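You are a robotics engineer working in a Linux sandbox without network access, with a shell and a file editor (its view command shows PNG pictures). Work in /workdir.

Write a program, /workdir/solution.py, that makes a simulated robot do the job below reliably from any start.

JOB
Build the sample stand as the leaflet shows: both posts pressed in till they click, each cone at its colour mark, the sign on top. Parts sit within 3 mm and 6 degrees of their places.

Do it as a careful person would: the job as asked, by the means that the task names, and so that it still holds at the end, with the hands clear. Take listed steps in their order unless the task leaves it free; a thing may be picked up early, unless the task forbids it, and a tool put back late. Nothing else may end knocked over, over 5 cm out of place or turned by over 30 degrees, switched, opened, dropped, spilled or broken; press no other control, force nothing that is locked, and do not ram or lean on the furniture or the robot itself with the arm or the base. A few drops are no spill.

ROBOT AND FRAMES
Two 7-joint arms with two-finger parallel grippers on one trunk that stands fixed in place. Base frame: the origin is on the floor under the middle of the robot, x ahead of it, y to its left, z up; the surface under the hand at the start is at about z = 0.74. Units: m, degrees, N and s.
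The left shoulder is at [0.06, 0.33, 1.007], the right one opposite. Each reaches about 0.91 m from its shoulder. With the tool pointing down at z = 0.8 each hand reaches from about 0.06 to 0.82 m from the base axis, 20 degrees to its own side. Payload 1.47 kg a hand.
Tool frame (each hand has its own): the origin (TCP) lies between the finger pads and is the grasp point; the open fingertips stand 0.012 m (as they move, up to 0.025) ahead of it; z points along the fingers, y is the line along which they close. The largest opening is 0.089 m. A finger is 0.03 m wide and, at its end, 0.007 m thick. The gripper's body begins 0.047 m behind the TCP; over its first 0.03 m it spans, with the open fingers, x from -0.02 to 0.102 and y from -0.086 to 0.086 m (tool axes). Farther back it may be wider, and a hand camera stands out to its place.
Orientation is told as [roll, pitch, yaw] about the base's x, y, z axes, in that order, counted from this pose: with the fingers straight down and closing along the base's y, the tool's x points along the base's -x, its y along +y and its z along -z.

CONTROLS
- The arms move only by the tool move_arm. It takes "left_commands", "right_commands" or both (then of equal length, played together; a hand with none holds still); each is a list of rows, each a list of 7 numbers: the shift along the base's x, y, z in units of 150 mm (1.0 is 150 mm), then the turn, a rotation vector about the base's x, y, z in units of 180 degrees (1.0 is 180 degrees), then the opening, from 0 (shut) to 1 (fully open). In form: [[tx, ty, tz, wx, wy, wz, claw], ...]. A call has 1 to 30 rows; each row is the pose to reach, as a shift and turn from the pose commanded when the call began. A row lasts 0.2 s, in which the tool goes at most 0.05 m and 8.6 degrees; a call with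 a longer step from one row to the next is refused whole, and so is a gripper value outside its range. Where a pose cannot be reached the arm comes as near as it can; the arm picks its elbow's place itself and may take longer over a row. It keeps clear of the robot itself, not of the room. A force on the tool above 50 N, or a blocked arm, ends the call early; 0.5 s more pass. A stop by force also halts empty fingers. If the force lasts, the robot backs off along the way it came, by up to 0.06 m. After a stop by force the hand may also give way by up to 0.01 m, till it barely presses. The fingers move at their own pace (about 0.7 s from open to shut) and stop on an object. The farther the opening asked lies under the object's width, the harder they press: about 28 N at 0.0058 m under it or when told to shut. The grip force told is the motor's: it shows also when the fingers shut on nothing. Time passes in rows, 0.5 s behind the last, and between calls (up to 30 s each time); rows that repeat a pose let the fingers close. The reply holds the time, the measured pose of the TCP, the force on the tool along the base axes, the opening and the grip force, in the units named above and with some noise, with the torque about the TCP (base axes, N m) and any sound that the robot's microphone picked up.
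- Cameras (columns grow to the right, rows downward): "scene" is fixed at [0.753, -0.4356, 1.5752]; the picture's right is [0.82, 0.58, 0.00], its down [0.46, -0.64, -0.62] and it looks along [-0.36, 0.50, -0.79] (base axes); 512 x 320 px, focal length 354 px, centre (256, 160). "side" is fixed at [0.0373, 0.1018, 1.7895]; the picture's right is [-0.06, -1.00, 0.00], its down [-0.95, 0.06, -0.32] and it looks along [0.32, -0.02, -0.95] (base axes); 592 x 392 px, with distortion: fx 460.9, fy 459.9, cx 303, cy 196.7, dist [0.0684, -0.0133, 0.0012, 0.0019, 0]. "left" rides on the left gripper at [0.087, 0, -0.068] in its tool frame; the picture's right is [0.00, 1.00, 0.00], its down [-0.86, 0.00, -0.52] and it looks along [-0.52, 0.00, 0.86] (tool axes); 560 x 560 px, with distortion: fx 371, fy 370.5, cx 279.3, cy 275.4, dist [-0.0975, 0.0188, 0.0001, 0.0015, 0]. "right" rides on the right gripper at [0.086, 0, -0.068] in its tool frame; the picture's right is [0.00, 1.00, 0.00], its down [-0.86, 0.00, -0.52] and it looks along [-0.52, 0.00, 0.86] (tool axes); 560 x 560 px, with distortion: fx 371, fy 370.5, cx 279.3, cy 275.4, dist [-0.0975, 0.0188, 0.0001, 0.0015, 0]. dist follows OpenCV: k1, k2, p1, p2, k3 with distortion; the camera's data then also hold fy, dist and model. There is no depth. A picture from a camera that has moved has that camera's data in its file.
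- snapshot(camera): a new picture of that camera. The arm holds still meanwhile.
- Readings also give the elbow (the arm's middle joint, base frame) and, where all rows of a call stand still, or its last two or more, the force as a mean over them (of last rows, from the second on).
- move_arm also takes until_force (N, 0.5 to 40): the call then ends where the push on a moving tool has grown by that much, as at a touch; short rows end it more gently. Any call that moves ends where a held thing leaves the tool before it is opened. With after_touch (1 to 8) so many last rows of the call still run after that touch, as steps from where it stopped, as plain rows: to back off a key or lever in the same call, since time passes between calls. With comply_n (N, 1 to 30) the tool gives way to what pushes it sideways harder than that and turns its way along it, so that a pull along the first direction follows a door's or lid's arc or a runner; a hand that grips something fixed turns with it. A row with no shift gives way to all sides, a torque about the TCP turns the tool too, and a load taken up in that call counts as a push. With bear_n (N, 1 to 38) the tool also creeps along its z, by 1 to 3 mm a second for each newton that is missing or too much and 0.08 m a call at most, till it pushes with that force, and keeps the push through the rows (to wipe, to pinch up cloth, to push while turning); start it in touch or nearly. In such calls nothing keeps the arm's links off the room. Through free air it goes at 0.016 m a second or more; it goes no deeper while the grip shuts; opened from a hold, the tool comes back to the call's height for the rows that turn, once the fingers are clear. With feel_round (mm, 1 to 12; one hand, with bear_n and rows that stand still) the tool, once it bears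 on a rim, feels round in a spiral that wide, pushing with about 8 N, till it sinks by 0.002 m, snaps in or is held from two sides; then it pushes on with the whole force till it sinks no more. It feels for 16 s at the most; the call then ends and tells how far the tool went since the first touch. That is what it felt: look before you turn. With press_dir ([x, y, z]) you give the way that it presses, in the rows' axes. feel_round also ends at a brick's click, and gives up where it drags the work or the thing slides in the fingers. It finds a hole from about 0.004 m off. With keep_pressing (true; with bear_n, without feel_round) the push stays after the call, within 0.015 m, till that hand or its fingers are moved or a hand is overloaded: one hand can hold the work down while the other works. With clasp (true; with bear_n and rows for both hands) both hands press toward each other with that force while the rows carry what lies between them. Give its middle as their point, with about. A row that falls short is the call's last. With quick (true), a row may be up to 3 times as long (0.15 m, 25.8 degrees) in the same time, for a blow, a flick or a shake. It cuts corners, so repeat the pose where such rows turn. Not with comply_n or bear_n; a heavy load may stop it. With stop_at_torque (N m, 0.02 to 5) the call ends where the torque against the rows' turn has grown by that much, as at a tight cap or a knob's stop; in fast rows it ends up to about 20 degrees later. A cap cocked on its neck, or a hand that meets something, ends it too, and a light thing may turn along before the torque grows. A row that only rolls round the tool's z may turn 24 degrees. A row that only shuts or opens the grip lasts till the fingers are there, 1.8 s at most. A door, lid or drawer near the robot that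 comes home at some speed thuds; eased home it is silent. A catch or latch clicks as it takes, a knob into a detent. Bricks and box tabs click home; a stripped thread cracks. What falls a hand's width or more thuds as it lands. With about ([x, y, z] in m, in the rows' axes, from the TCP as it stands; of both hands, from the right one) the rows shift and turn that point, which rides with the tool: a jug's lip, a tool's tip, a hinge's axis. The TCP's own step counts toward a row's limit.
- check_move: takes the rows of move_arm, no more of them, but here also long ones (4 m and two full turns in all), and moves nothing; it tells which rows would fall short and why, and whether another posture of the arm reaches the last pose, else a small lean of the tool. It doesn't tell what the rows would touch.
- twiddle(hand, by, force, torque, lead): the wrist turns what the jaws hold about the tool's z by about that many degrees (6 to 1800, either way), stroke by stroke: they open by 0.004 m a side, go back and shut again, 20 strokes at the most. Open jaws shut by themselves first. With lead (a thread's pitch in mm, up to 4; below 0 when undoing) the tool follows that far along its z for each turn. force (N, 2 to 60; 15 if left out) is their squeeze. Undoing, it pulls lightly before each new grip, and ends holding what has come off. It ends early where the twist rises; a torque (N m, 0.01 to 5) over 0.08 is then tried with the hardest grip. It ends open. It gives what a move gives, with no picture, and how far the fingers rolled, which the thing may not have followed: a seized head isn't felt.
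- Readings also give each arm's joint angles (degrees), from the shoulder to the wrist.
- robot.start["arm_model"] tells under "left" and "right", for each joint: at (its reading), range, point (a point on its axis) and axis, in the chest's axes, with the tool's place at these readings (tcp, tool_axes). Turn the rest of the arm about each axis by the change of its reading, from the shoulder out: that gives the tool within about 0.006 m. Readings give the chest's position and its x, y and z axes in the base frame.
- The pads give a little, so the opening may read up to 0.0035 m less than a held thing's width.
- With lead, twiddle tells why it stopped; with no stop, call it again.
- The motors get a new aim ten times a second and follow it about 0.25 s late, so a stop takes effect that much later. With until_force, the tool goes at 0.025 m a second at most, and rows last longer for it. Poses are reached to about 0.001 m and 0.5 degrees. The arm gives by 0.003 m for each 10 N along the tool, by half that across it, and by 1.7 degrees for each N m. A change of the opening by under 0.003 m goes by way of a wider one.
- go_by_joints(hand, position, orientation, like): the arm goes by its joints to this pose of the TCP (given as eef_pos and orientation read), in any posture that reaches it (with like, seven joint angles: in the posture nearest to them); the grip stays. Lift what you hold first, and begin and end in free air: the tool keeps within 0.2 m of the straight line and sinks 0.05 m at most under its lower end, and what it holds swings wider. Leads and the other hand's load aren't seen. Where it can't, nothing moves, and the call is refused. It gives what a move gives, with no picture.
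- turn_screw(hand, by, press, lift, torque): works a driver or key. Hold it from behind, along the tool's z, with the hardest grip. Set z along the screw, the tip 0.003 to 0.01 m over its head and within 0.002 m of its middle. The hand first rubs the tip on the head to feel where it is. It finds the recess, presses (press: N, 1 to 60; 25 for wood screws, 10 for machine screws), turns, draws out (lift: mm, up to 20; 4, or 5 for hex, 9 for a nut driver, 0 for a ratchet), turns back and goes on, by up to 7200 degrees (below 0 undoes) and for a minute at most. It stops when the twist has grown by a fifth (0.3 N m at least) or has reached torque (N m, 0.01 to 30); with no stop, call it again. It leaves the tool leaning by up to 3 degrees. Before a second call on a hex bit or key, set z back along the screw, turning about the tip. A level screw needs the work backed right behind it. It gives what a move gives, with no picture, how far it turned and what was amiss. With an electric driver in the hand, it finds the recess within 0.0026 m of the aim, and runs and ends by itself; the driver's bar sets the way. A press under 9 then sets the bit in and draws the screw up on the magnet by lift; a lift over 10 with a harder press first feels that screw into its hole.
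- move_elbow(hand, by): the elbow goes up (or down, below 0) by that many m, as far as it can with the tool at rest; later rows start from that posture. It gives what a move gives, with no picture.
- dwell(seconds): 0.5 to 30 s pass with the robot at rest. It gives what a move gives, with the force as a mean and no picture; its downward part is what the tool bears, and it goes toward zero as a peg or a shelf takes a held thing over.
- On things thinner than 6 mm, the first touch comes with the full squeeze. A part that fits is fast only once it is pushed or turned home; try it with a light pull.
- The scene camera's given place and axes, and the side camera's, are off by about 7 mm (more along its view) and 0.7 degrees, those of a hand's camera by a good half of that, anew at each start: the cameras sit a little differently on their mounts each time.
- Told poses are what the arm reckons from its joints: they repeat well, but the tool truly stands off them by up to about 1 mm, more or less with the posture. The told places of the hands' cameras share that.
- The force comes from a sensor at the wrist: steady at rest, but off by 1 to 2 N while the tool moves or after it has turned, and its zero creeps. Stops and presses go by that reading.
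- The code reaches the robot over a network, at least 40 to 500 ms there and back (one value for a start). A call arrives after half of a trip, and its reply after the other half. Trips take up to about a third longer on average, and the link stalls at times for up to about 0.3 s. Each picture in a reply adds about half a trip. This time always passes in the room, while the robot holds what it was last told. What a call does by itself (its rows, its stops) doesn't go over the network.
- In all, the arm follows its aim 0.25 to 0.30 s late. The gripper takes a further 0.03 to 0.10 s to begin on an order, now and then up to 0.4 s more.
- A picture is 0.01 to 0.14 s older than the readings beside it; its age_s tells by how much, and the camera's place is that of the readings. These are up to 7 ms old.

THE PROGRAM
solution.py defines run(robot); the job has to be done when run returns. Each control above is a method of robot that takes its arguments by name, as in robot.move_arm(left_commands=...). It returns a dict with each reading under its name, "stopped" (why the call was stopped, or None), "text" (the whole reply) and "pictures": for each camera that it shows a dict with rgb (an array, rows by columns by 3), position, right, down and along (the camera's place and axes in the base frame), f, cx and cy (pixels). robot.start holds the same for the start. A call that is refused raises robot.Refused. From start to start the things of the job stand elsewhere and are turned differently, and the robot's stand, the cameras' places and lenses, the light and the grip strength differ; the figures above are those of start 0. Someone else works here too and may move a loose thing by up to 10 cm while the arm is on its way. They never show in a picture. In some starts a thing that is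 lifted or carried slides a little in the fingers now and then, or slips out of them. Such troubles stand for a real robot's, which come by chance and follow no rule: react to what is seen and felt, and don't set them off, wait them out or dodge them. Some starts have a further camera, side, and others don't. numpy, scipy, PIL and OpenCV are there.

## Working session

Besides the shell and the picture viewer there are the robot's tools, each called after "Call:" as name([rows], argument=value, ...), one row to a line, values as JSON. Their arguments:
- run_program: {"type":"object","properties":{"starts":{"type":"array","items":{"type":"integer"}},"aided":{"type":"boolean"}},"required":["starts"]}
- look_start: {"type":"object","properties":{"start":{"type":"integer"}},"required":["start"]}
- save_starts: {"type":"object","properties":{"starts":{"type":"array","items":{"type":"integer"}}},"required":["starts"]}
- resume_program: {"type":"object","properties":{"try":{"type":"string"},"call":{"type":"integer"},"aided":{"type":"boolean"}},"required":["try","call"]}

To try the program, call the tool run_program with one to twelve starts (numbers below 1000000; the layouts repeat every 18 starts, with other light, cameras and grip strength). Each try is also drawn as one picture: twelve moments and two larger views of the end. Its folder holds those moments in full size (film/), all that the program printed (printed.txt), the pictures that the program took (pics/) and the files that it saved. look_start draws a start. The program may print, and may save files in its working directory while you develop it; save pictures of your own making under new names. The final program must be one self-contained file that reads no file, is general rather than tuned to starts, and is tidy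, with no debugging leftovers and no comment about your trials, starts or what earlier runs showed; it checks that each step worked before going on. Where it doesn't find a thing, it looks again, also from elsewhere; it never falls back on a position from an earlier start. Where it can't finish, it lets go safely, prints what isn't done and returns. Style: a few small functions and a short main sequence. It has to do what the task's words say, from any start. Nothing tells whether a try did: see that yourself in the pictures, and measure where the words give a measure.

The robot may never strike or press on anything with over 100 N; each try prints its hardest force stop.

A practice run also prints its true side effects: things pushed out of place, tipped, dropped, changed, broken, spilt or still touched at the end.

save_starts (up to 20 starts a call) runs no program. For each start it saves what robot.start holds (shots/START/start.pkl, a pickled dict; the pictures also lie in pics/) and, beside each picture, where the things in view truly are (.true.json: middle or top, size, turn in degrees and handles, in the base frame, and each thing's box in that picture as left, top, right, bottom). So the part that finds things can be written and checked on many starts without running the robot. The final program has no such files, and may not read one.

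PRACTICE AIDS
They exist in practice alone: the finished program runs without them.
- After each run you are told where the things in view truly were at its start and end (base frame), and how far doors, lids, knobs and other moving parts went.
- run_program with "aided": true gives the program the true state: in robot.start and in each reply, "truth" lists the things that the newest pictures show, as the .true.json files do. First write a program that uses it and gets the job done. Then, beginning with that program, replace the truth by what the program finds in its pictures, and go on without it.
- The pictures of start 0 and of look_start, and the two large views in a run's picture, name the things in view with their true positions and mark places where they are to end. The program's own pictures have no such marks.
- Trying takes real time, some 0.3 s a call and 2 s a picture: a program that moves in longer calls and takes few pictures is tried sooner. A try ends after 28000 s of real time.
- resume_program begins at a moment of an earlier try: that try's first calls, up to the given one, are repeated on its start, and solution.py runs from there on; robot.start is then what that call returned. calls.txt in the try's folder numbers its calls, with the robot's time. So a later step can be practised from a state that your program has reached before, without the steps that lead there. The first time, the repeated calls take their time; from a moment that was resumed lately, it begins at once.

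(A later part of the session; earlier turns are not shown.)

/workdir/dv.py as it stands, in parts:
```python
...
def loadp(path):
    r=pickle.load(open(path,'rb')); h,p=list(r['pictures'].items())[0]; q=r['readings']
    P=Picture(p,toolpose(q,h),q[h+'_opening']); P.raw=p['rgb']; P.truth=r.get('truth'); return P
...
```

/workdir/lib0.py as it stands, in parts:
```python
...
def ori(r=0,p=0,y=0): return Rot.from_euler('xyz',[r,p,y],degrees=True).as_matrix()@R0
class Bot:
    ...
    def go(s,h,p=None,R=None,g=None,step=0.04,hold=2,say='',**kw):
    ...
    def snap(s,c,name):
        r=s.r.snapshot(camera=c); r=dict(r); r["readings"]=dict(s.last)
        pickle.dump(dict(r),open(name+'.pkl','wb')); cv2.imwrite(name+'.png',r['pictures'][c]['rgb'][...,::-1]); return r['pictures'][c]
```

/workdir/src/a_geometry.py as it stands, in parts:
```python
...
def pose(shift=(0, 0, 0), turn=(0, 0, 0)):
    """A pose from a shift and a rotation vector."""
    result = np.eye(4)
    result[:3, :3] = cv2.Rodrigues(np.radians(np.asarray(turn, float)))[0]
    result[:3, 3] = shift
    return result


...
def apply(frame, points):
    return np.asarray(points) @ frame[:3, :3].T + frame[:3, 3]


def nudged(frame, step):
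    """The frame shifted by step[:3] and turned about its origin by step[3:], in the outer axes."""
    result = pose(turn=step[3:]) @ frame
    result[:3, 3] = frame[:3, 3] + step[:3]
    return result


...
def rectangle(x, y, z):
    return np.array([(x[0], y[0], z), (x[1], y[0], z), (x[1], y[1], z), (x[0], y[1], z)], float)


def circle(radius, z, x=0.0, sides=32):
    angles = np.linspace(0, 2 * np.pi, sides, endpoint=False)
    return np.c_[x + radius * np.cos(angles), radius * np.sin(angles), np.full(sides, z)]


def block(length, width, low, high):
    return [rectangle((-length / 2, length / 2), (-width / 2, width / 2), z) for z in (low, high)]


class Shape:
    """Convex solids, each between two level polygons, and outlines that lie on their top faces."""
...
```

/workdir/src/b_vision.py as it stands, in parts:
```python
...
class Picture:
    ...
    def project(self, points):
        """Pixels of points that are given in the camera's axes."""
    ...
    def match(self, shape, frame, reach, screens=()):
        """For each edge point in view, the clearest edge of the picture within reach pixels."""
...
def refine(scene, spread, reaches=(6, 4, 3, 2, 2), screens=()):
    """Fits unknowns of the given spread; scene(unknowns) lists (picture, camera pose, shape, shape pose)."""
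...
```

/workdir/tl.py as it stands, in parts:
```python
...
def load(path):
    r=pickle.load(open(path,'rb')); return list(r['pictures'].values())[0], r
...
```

View /workdir/v/a.png

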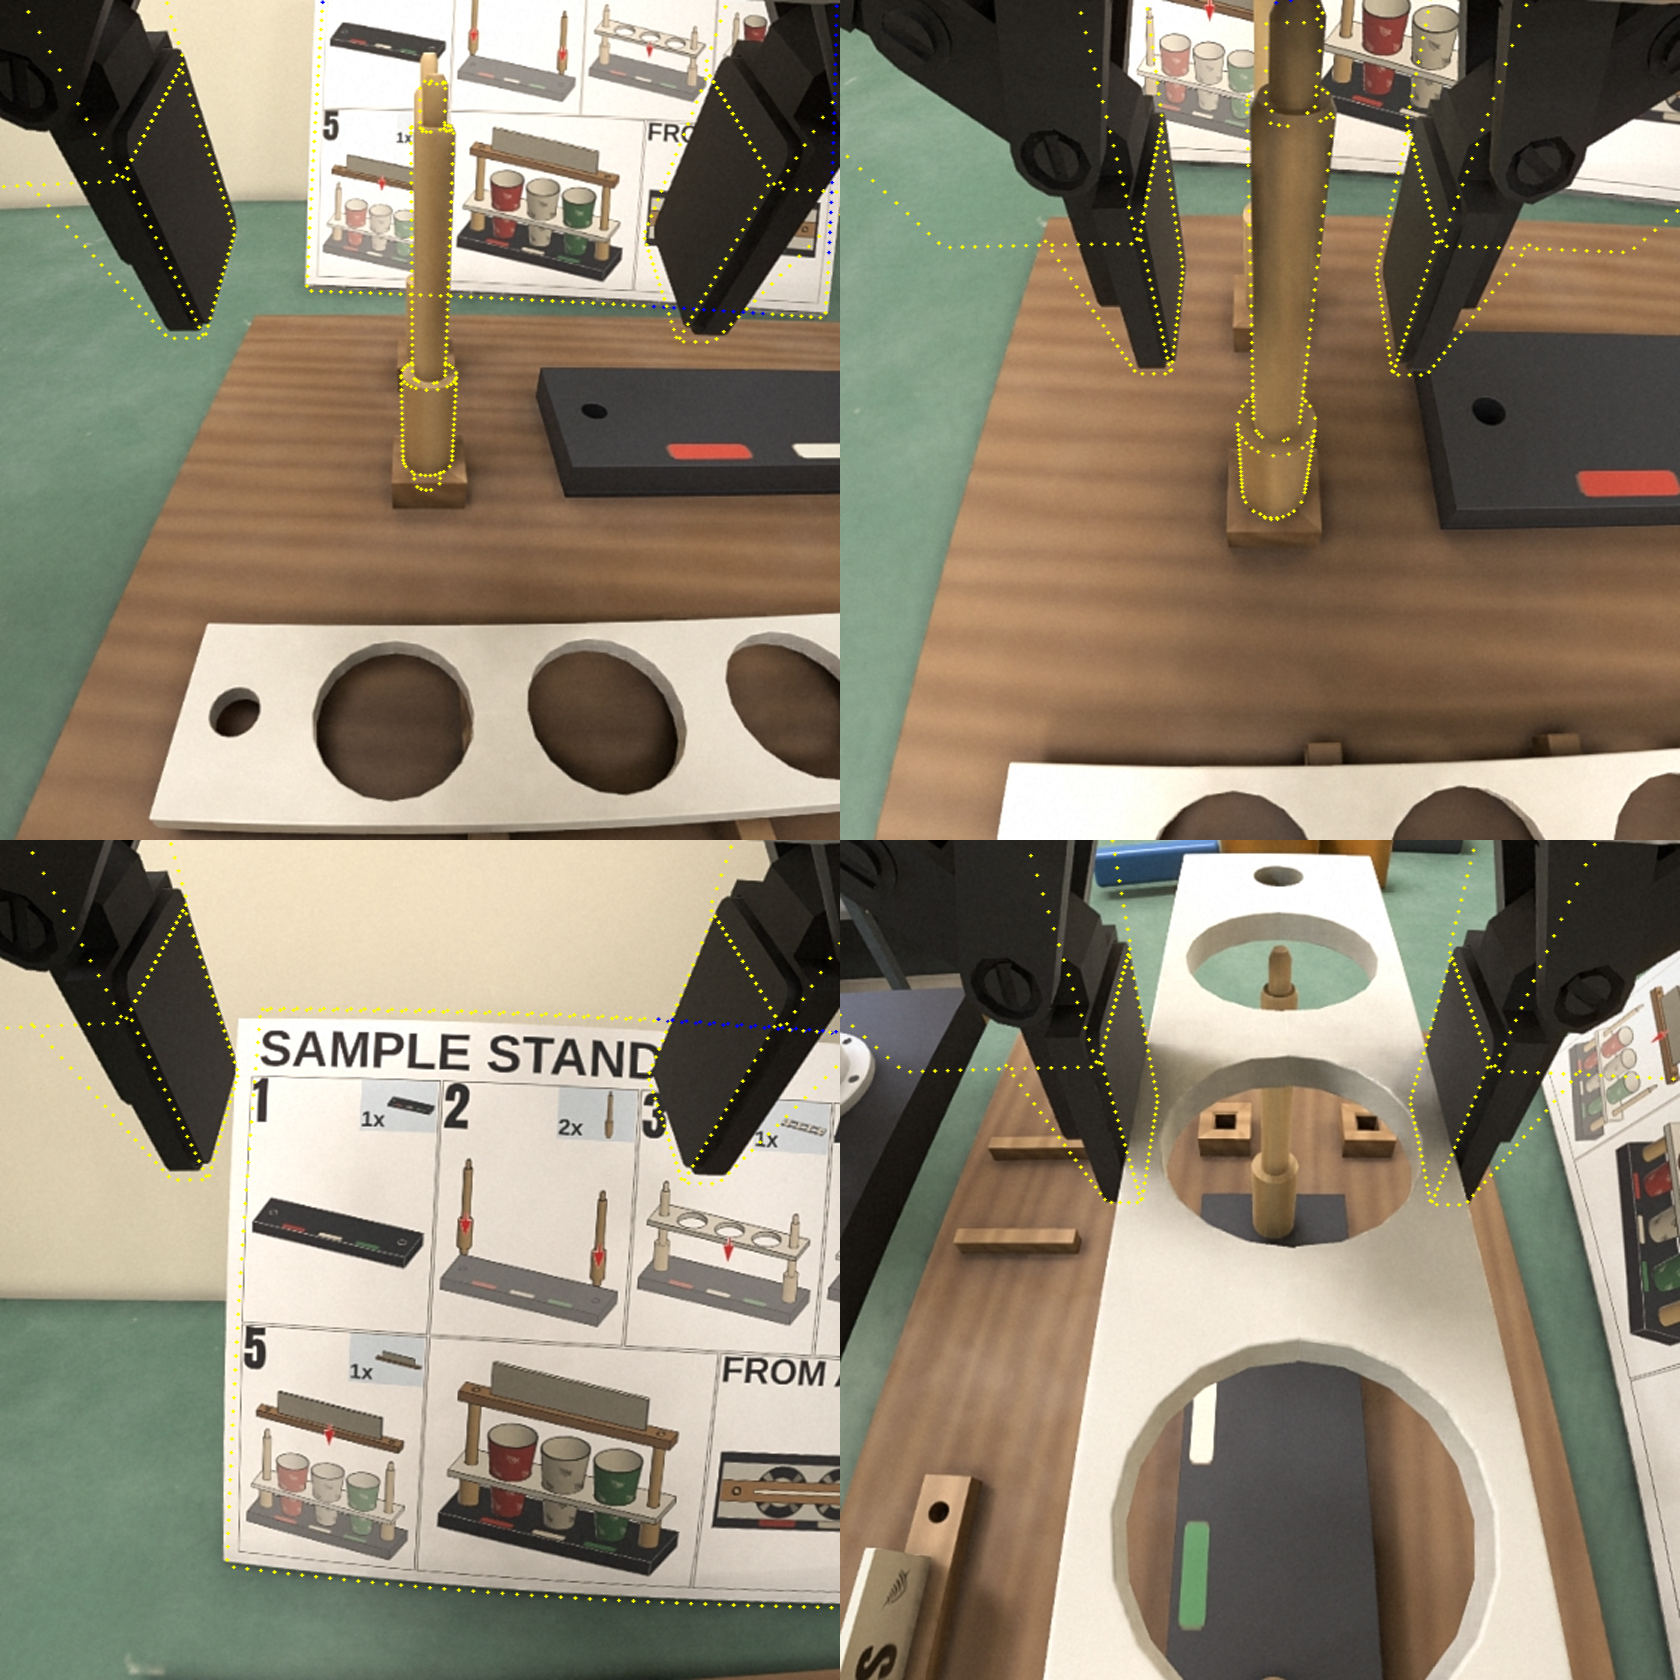

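```bash
cd /workdir; cat > t2.py <<'E'
from dv import *
d='runs/005_start4/'; e='runs/003_start4/'; g='runs/004_start4/'
B=pose((0.435,0.07,0.762),(0,0,-90)); PL=pose((0.29,0.21,0.768),(0,0,-90)); SG=pose((0.29,-0.08,0.778),(0,0,-90))
def cal(ps):
    x,q,n=refine(lambda x:[(p,p.told@pose(x[:3],x[3:]),s,T) for p,s,T in ps],[.005]*3+[.5]*3,(24,16,12,8,6,4,3,2,2)); print((x[:3]*1e3).round(2),x[3:].round(2),q,n); return pose(x[:3],x[3:])
ML=cal([(loadp(e+'base.pkl'),BASE,B),(loadp(e+'plate.pkl'),PLATE,PL),(loadp(e+'post.pkl'),PLATE,PL),(loadp(d+'posts0.pkl'),BASE,B),(loadp(d+'posts90.pkl'),BASE,B),(loadp(d+'pl0.pkl'),PLATE,PL),(loadp(d+'pl1.pkl'),PLATE,PL),(loadp(d+'pl2.pkl'),PLATE,PL)])
MR=cal([(loadp(g+'heldA.pkl'),BASE,B),(loadp(g+'heldB.pkl'),BASE,B),(loadp(e+'sign2.pkl'),BASE,B),(loadp(e+'sign2.pkl'),SIGN,SG),(loadp(e+'sign.pkl'),SIGN,SG),(loadp(d+'s0.pkl'),SIGN,SG),(loadp(g+'x1.pkl'),BASE,B)])
pickle.dump((ML,MR),open('m4.pkl','wb'))
def fitdims(make,dims,obs,M,free=(1,1,1,0,0,0),steps=None):
    obs=[(loadp(n+'.pkl'),T) for n,T in obs]; sh=make(dims); o2=[]
    for p,T in obs:
        c=p.told@M; sp=np.array([.001]*3+[.3]*3)
        x,q,n=refine(lambda x:[(p,c,sh,nudged(T,x))],sp,(6,4,3,2,2)); o2.append((p,nudged(T,x))); print('   ',(x[:3]*1e3).round(1),x[3:].round(1),round(q,2),n)
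    def cost(dims):
        sh=make(dims); tot=0;N=0
        for p,T in o2:
            pts,f,nn,st=p.match(sh,T,3); er=np.sum((p.project(apply(inv(p.camera)@T,pts))-f)*nn,1)
            tot+=np.sum(st*np.exp(-er**2/1.0)); N+=len(st)
        return tot/N
    dims=dict(dims)
    for k in dims:
        vals=dims[k]+np.arange(-5,6)*(steps or {}).get(k,0.2); cs=[cost({**dims,k:v}) for v in vals]
        dims[k]=round(float(vals[np.argmax(np.convolve(cs,[1,2,1],'same'))]),2); print(k,dims[k],(np.array(cs)*100).round(0).astype(int))
m=1e-3
fitdims(lambda D:Shape([(circle(r*m,lo*m),circle(r*m,hi*m)) for r,lo,hi in ((D['rc'],-67.5,D['zc']),(D['rs'],D['zc'],D['zs']),(D['rp'],D['zs'],D['zt']))],spacing=.001),dict(rc=11,rs=6.5,rp=3.7,zc=-22.5,zs=67.5,zt=80),[(g+n,pose((.405,.26,.8355))) for n in('postA','postB','postC','postD')]+[(d+'posts90',pose((.435,.178,.8395))),(d+'posts0',pose((.435,.178,.8395)))],ML,steps=dict(zc=.5,zs=.5,zt=.5))
fitdims(lambda D:Shape([(circle(D['r0']*m,-.05),circle(D['r1']*m,.05))],spacing=.001),dict(r1=27,r0=16),[(e+'cones',pose((.385,-.12,.802))),(e+'sign',pose((.385,-.12,.802))),(e+'cones',pose((.445,-.195,.802))),(d+'green0',pose((.522,-.162,.802))),(d+'red0',pose((.445,-.195,.802))),(g+'coneA',pose((.445,-.195,.802)))],MR,steps=dict(r0=.4))
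fitdims(lambda D:Shape([block(.248,.022,-.026,D['zb']*m),block(D['L']*m,D['t']*m,D['zb']*m,.026)],[circle(D['r']*m,D['zb']*m,x) for x in(-.108,.108)],spacing=.001),dict(zb=-14,L=180,t=4,r=4.3),[(n,SG) for n in(e+'sign',e+'sign2',d+'s0',d+'s1',g+'coneA',g+'heldA')],MR,steps=dict(zb=.4,L=.5))
fitdims(lambda D:Shape([block(.248,.058,-.004,.004)],[circle(D['R']*m,.004,x) for x in(-.062,0,.062)]+[circle(D['r']*m,.004,x) for x in(-.108,.108)],spacing=.001),dict(R=23,r=7.3),[(n,PL) for n in(e+'plate',e+'post',d+'pl1',d+'pl2')],ML,steps=dict(R=.1,r=.1))
fitdims(lambda D:Shape([block(.256,.08,-.01,.01)],[rectangle((x-D['l']*m,x+D['l']*m),(D['a']*m,D['b']*m),.01) for x in(-.062,0,.062)]+[circle(D['r']*m,.01,x) for x in(-.108,.108)],spacing=.001),dict(l=19.5,a=-36,b=-26,r=6.4),[(n,B) for n in(e+'base',g+'ins1',g+'ins0',g+'postD')],ML)
fitdims(lambda D:Shape([(rectangle((-0.21, 0.21), (D['y0']*m, 0.0965), D['z0']*m), rectangle((-0.21, 0.21), (D['y1']*m, D['y1']*m+.001), 0.1325))],spacing=.004),dict(y1=65,y0=-96.5,z0=-132.5),[(e+n,pose((0.717,0.137,0.8725),(0,0,-95))) for n in('leaf1','leaf2','leaf3','leaf4','leaf5','base')],ML,steps=dict(y1=2,y0=1,z0=1))
E
python3 t2.py
```

```text
[5.39 2.8  3.74] [-0.14  0.1  -0.35] 0.86064047 3076
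[4.   0.02 0.78] [-0.09 -0.81 -0.34] 0.75656533 2758
    [ 0.2 -0.5  0.4] [0.1 0.2 0. ] 0.75 472
    [-0.2  0.4 -0.1] [ 0.1 -0.  -0. ] 0.67 470
    [-0.2  0.1  0.2] [ 0.1  0.  -0. ] 0.8 467
    [ 0.2 -0.1 -0.3] [ 0.1 -0.   0. ] 0.73 461
    [-0.  -0.1 -0.1] [-0. -0.  0.] 0.69 472
    [-0.3  0.3  0.7] [0.1 0.  0. ] 0.86 408
rc 11.0 [46 50 55 60 65 68 67 63 57 51 46]
rs 6.5 [44 46 50 58 65 68 63 55 47 42 39]
rp 3.7 [65 65 65 66 67 68 67 66 65 64 64]
zc -22.5 [61 62 63 65 67 68 68 65 63 62 61]
zs 67.0 [67 68 68 68 68 68 68 67 67 67 67]
zt 80.5 [68 68 68 68 68 68 68 68 68 68 68]
    [-1.  -0.2  2.5] [-0.3 -0.4 -0. ] 0.91 406
    [-0.8  0.1  1.5] [-0.2  0.2  0. ] 0.7 412
    [-2.2  0.9  2.9] [-0.5 -0.6  0. ] 0.75 409
    [-0.5  0.   3.6] [-0.5 -0.  -0. ] 0.88 401
    [-0.5  0.4  3.8] [-0.  -0.3 -0. ] 0.88 401
    [-0.3 -0.3 -0. ] [-0.5 -0.3  0. ] 0.66 415
r1 27.2 [36 40 46 56 66 73 73 66 57 47 39]
r0 16.0 [55 58 63 66 71 73 69 62 56 53 51]
    [0.1 0.4 0.1] [-0.2 -0.2 -0.1] 0.82 1297
    [ 0.  -0.  -0.7] [-0.2  0.2 -0. ] 0.78 1487
    [-0.6 -1.1  0.4] [ 0.1  0.1 -0.2] 0.94 1185
    [0.3 0.5 0.7] [-0.3  0.4 -0.2] 0.96 869
    [0.3 0.5 0. ] [-0.1 -0.3 -0.3] 0.68 1197
    [-0.6  1.  -0.4] [-0.3 -0.2  0. ] 0.86 1247
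zb -14.0 [62 65 69 72 74 74 72 68 65 62 60]
L 180.0 [70 71 72 73 74 74 73 72 71 71 70]
t 4.4 [57 60 63 67 72 74 75 76 74 72 69]
r 3.9 [75 76 76 76 76 76 75 75 74 74 73]
    [ 0.  -0.2 -0. ] [0.1 0.1 0.1] 0.98 1400
    [-0.1  0.   0.3] [0.2 0.  0.1] 0.8 1351
    [-0.  -0.8  0.7] [-0.1 -0.   0. ] 0.93 960
    [ 0.  -0.9  0.1] [-0.1  0.1  0. ] 0.92 907
R 23.0 [74 77 79 82 84 85 83 81 76 72 67]
r 7.0 [85 85 85 85 85 85 84 83 83 82 81]
    [0.1 0.1 0.2] [ 0.1 -0.2  0. ] 0.95 1341
    [ 0.3  0.4 -0.5] [-0.1 -0.2 -0. ] 0.87 931
    [ 0.   0.9 -0.7] [ 0.2 -0.3  0. ] 0.93 1248
    [ 0.7 -0.7 -1.2] [-0.1 -0.1  0. ] 0.96 529
l 18.9 [87 87 87 87 87 87 87 87 87 86 86]
a -36.0 [80 81 83 85 86 87 87 85 84 82 81]
b -25.8 [81 81 82 84 86 87 88 87 85 83 81]
r 6.2 [85 86 87 88 88 88 87 85 84 83 83]
    [ 3.5 -1.9 -3.7] [ 0.  -0.6 -0.1] 0.75 375
    [ 2.1 -3.7 -1.3] [ 0.1 -0.5 -0. ] 1.0 257
    [ 3.3  3.6 -2. ] [ 0.1 -0.4 -0.1] 0.95 263
    [3.2 2.4 0.4] [ 0.2 -0.  -0.1] 0.86 267
    [ 2.5 -2.8  0.7] [ 0.1 -0.2 -0.1] 0.97 260
    [ 1.9 -2.2  2.8] [-0.  -0.2 -0.2] 0.92 119
y1 65.0 [57 61 66 74 83 85 77 67 61 57 55]
y0 -96.5 [52 62 59 50 62 85 63 48 44 42 48]
z0 -132.5 [48 45 49 57 73 85 77 61 52 49 48]
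```

```bash
cd /workdir; cat > t3.py <<'E'
from dv import *
d='runs/005_start4/'; e='runs/003_start4/'; g='runs/004_start4/'
ML,MR=pickle.load(open('m4.pkl','rb'))
obs=[(e+'cones',pose((.385,-.12,.802))),(e+'sign',pose((.385,-.12,.802))),(e+'cones',pose((.445,-.195,.802))),(d+'green0',pose((.522,-.162,.802))),(d+'red0',pose((.445,-.195,.802))),(g+'coneA',pose((.445,-.195,.802))),(g+'coneA',pose((.385,-.12,.802))),(d+'red1',pose((.445,-.195,.802))),(d+'cream1',pose((.385,-.12,.802))),(g+'heldA',pose((.385,-.12,.802)))]
obs=[(loadp(n+'.pkl'),T) for n,T in obs]
for r1 in (27,27.3,27.6,27.9):
  for r0 in (16,16.4,16.8):
    sh=Shape([(circle(r0*1e-3,-.05),circle(r1*1e-3,.05))]); out=[]
    for p,T in obs:
        x,q,n=refine(lambda x:[(p,p.told@MR,sh,nudged(T,x))],[.003]*3+[.02]*3,(10,6,4,3,2,2)); out.append((x[2]*1e3,q))
    out=np.array(out); print(r1,r0,out[:,0].round(1),out[:,1].mean().round(3))
E
python3 t3.py
cat lib0.py > solution.py; cat >> solution.py <<'E'
import time
def run(robot):
    b=Bot(robot)
    r=robot.check_move(right_commands=[[0,0,0,0,0,0.2,1],[1,2,0,0,0,0.2,1],[2,3,0,0,0,0.2,1]]); print(r)
    r=robot.check_move(right_commands=[[0,0,0,0,0,-0.5,1],[0,0,0,0,0,-1.2,1],[0,0,0,0,0,-1.7,1]]); print(r)
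    for h,s in (('left',1),('right',-1)):
        t=time.time()
        r=robot.go_by_joints(hand=h,position=[0.38,0.40*s,1.08],orientation=[0,0,45*s],like=[-10,-25,0,120,0,85,-145]); b.last=r
        print(r['text'],time.time()-t)
    for h,s,y in (('left',1,0.15),('right',-1,-0.15)):
        b.go(h,[0.42,y,1.08],ori(0,10,10*s)); b.snap(h,h+'A')
        b.go(h,[0.45,y+0.05*s,1.06],ori(0,10,90*s)); b.snap(h,h+'B')
        b.go(h,[0.47,y,1.06],ori(0,10,170*s)); b.snap(h,h+'C')
        b.go(h,[0.42,y+0.12*s,1.08],ori(0,10,90*s))
        b.go(h,[0.44,y+0.12*s,1.08],ori(0,12,25*s)); b.snap(h,h+'D')
        b.go(h,[0.38,0.45*s,1.08],ori(0,0,45*s))
E
```

```text
27 16 [ 2.4  2.1  3.6  2.4  4.4 -0.2  0.8 -0.5  0.9  3.7] 0.726
27 16.4 [ 2.1  2.   3.  -1.6  3.  -0.3  0.7 -0.5  0.4  3.5] 0.68
27 16.8 [-1.1  1.5  1.3 -1.  -1.8 -0.3  0.5 -0.6  0.2  1.4] 0.65
27.3 16 [ 1.   1.7  2.2  1.5  2.3 -0.3  0.7 -0.8  0.3  1.5] 0.74
27.3 16.4 [ 0.8  1.3  2.   0.3  2.3 -0.3  0.5 -1.3  0.2  1.5] 0.716
27.3 16.8 [ 0.5  0.8  1.6 -0.8  1.9 -0.3  0.4 -1.3 -0.4  1.3] 0.68
27.6 16 [-0.6  0.8  1.1  0.2  0.2 -0.3  0.5 -0.8 -0.2 -0.6] 0.723
27.6 16.4 [-0.8  0.6  0.7 -0.4  0.1 -0.4  0.4 -1.5 -0.4 -0.8] 0.753
27.6 16.8 [-0.9  0.1  0.4 -1.9  0.1 -0.4  0.3 -1.9 -0.5 -0.8] 0.713
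27.9 16 [-2.2 -0.  -0.2 -1.7 -1.7 -0.2  0.5 -1.3 -0.7 -2.8] 0.699
27.9 16.4 [-2.1 -0.2 -0.4 -2.  -2.  -0.4  0.4 -1.5 -1.  -2.8] 0.744
27.9 16.8 [-2.4 -0.5 -0.8 -2.2 -2.1 -0.3  0.2 -2.2 -1.1 -2.9] 0.729
```

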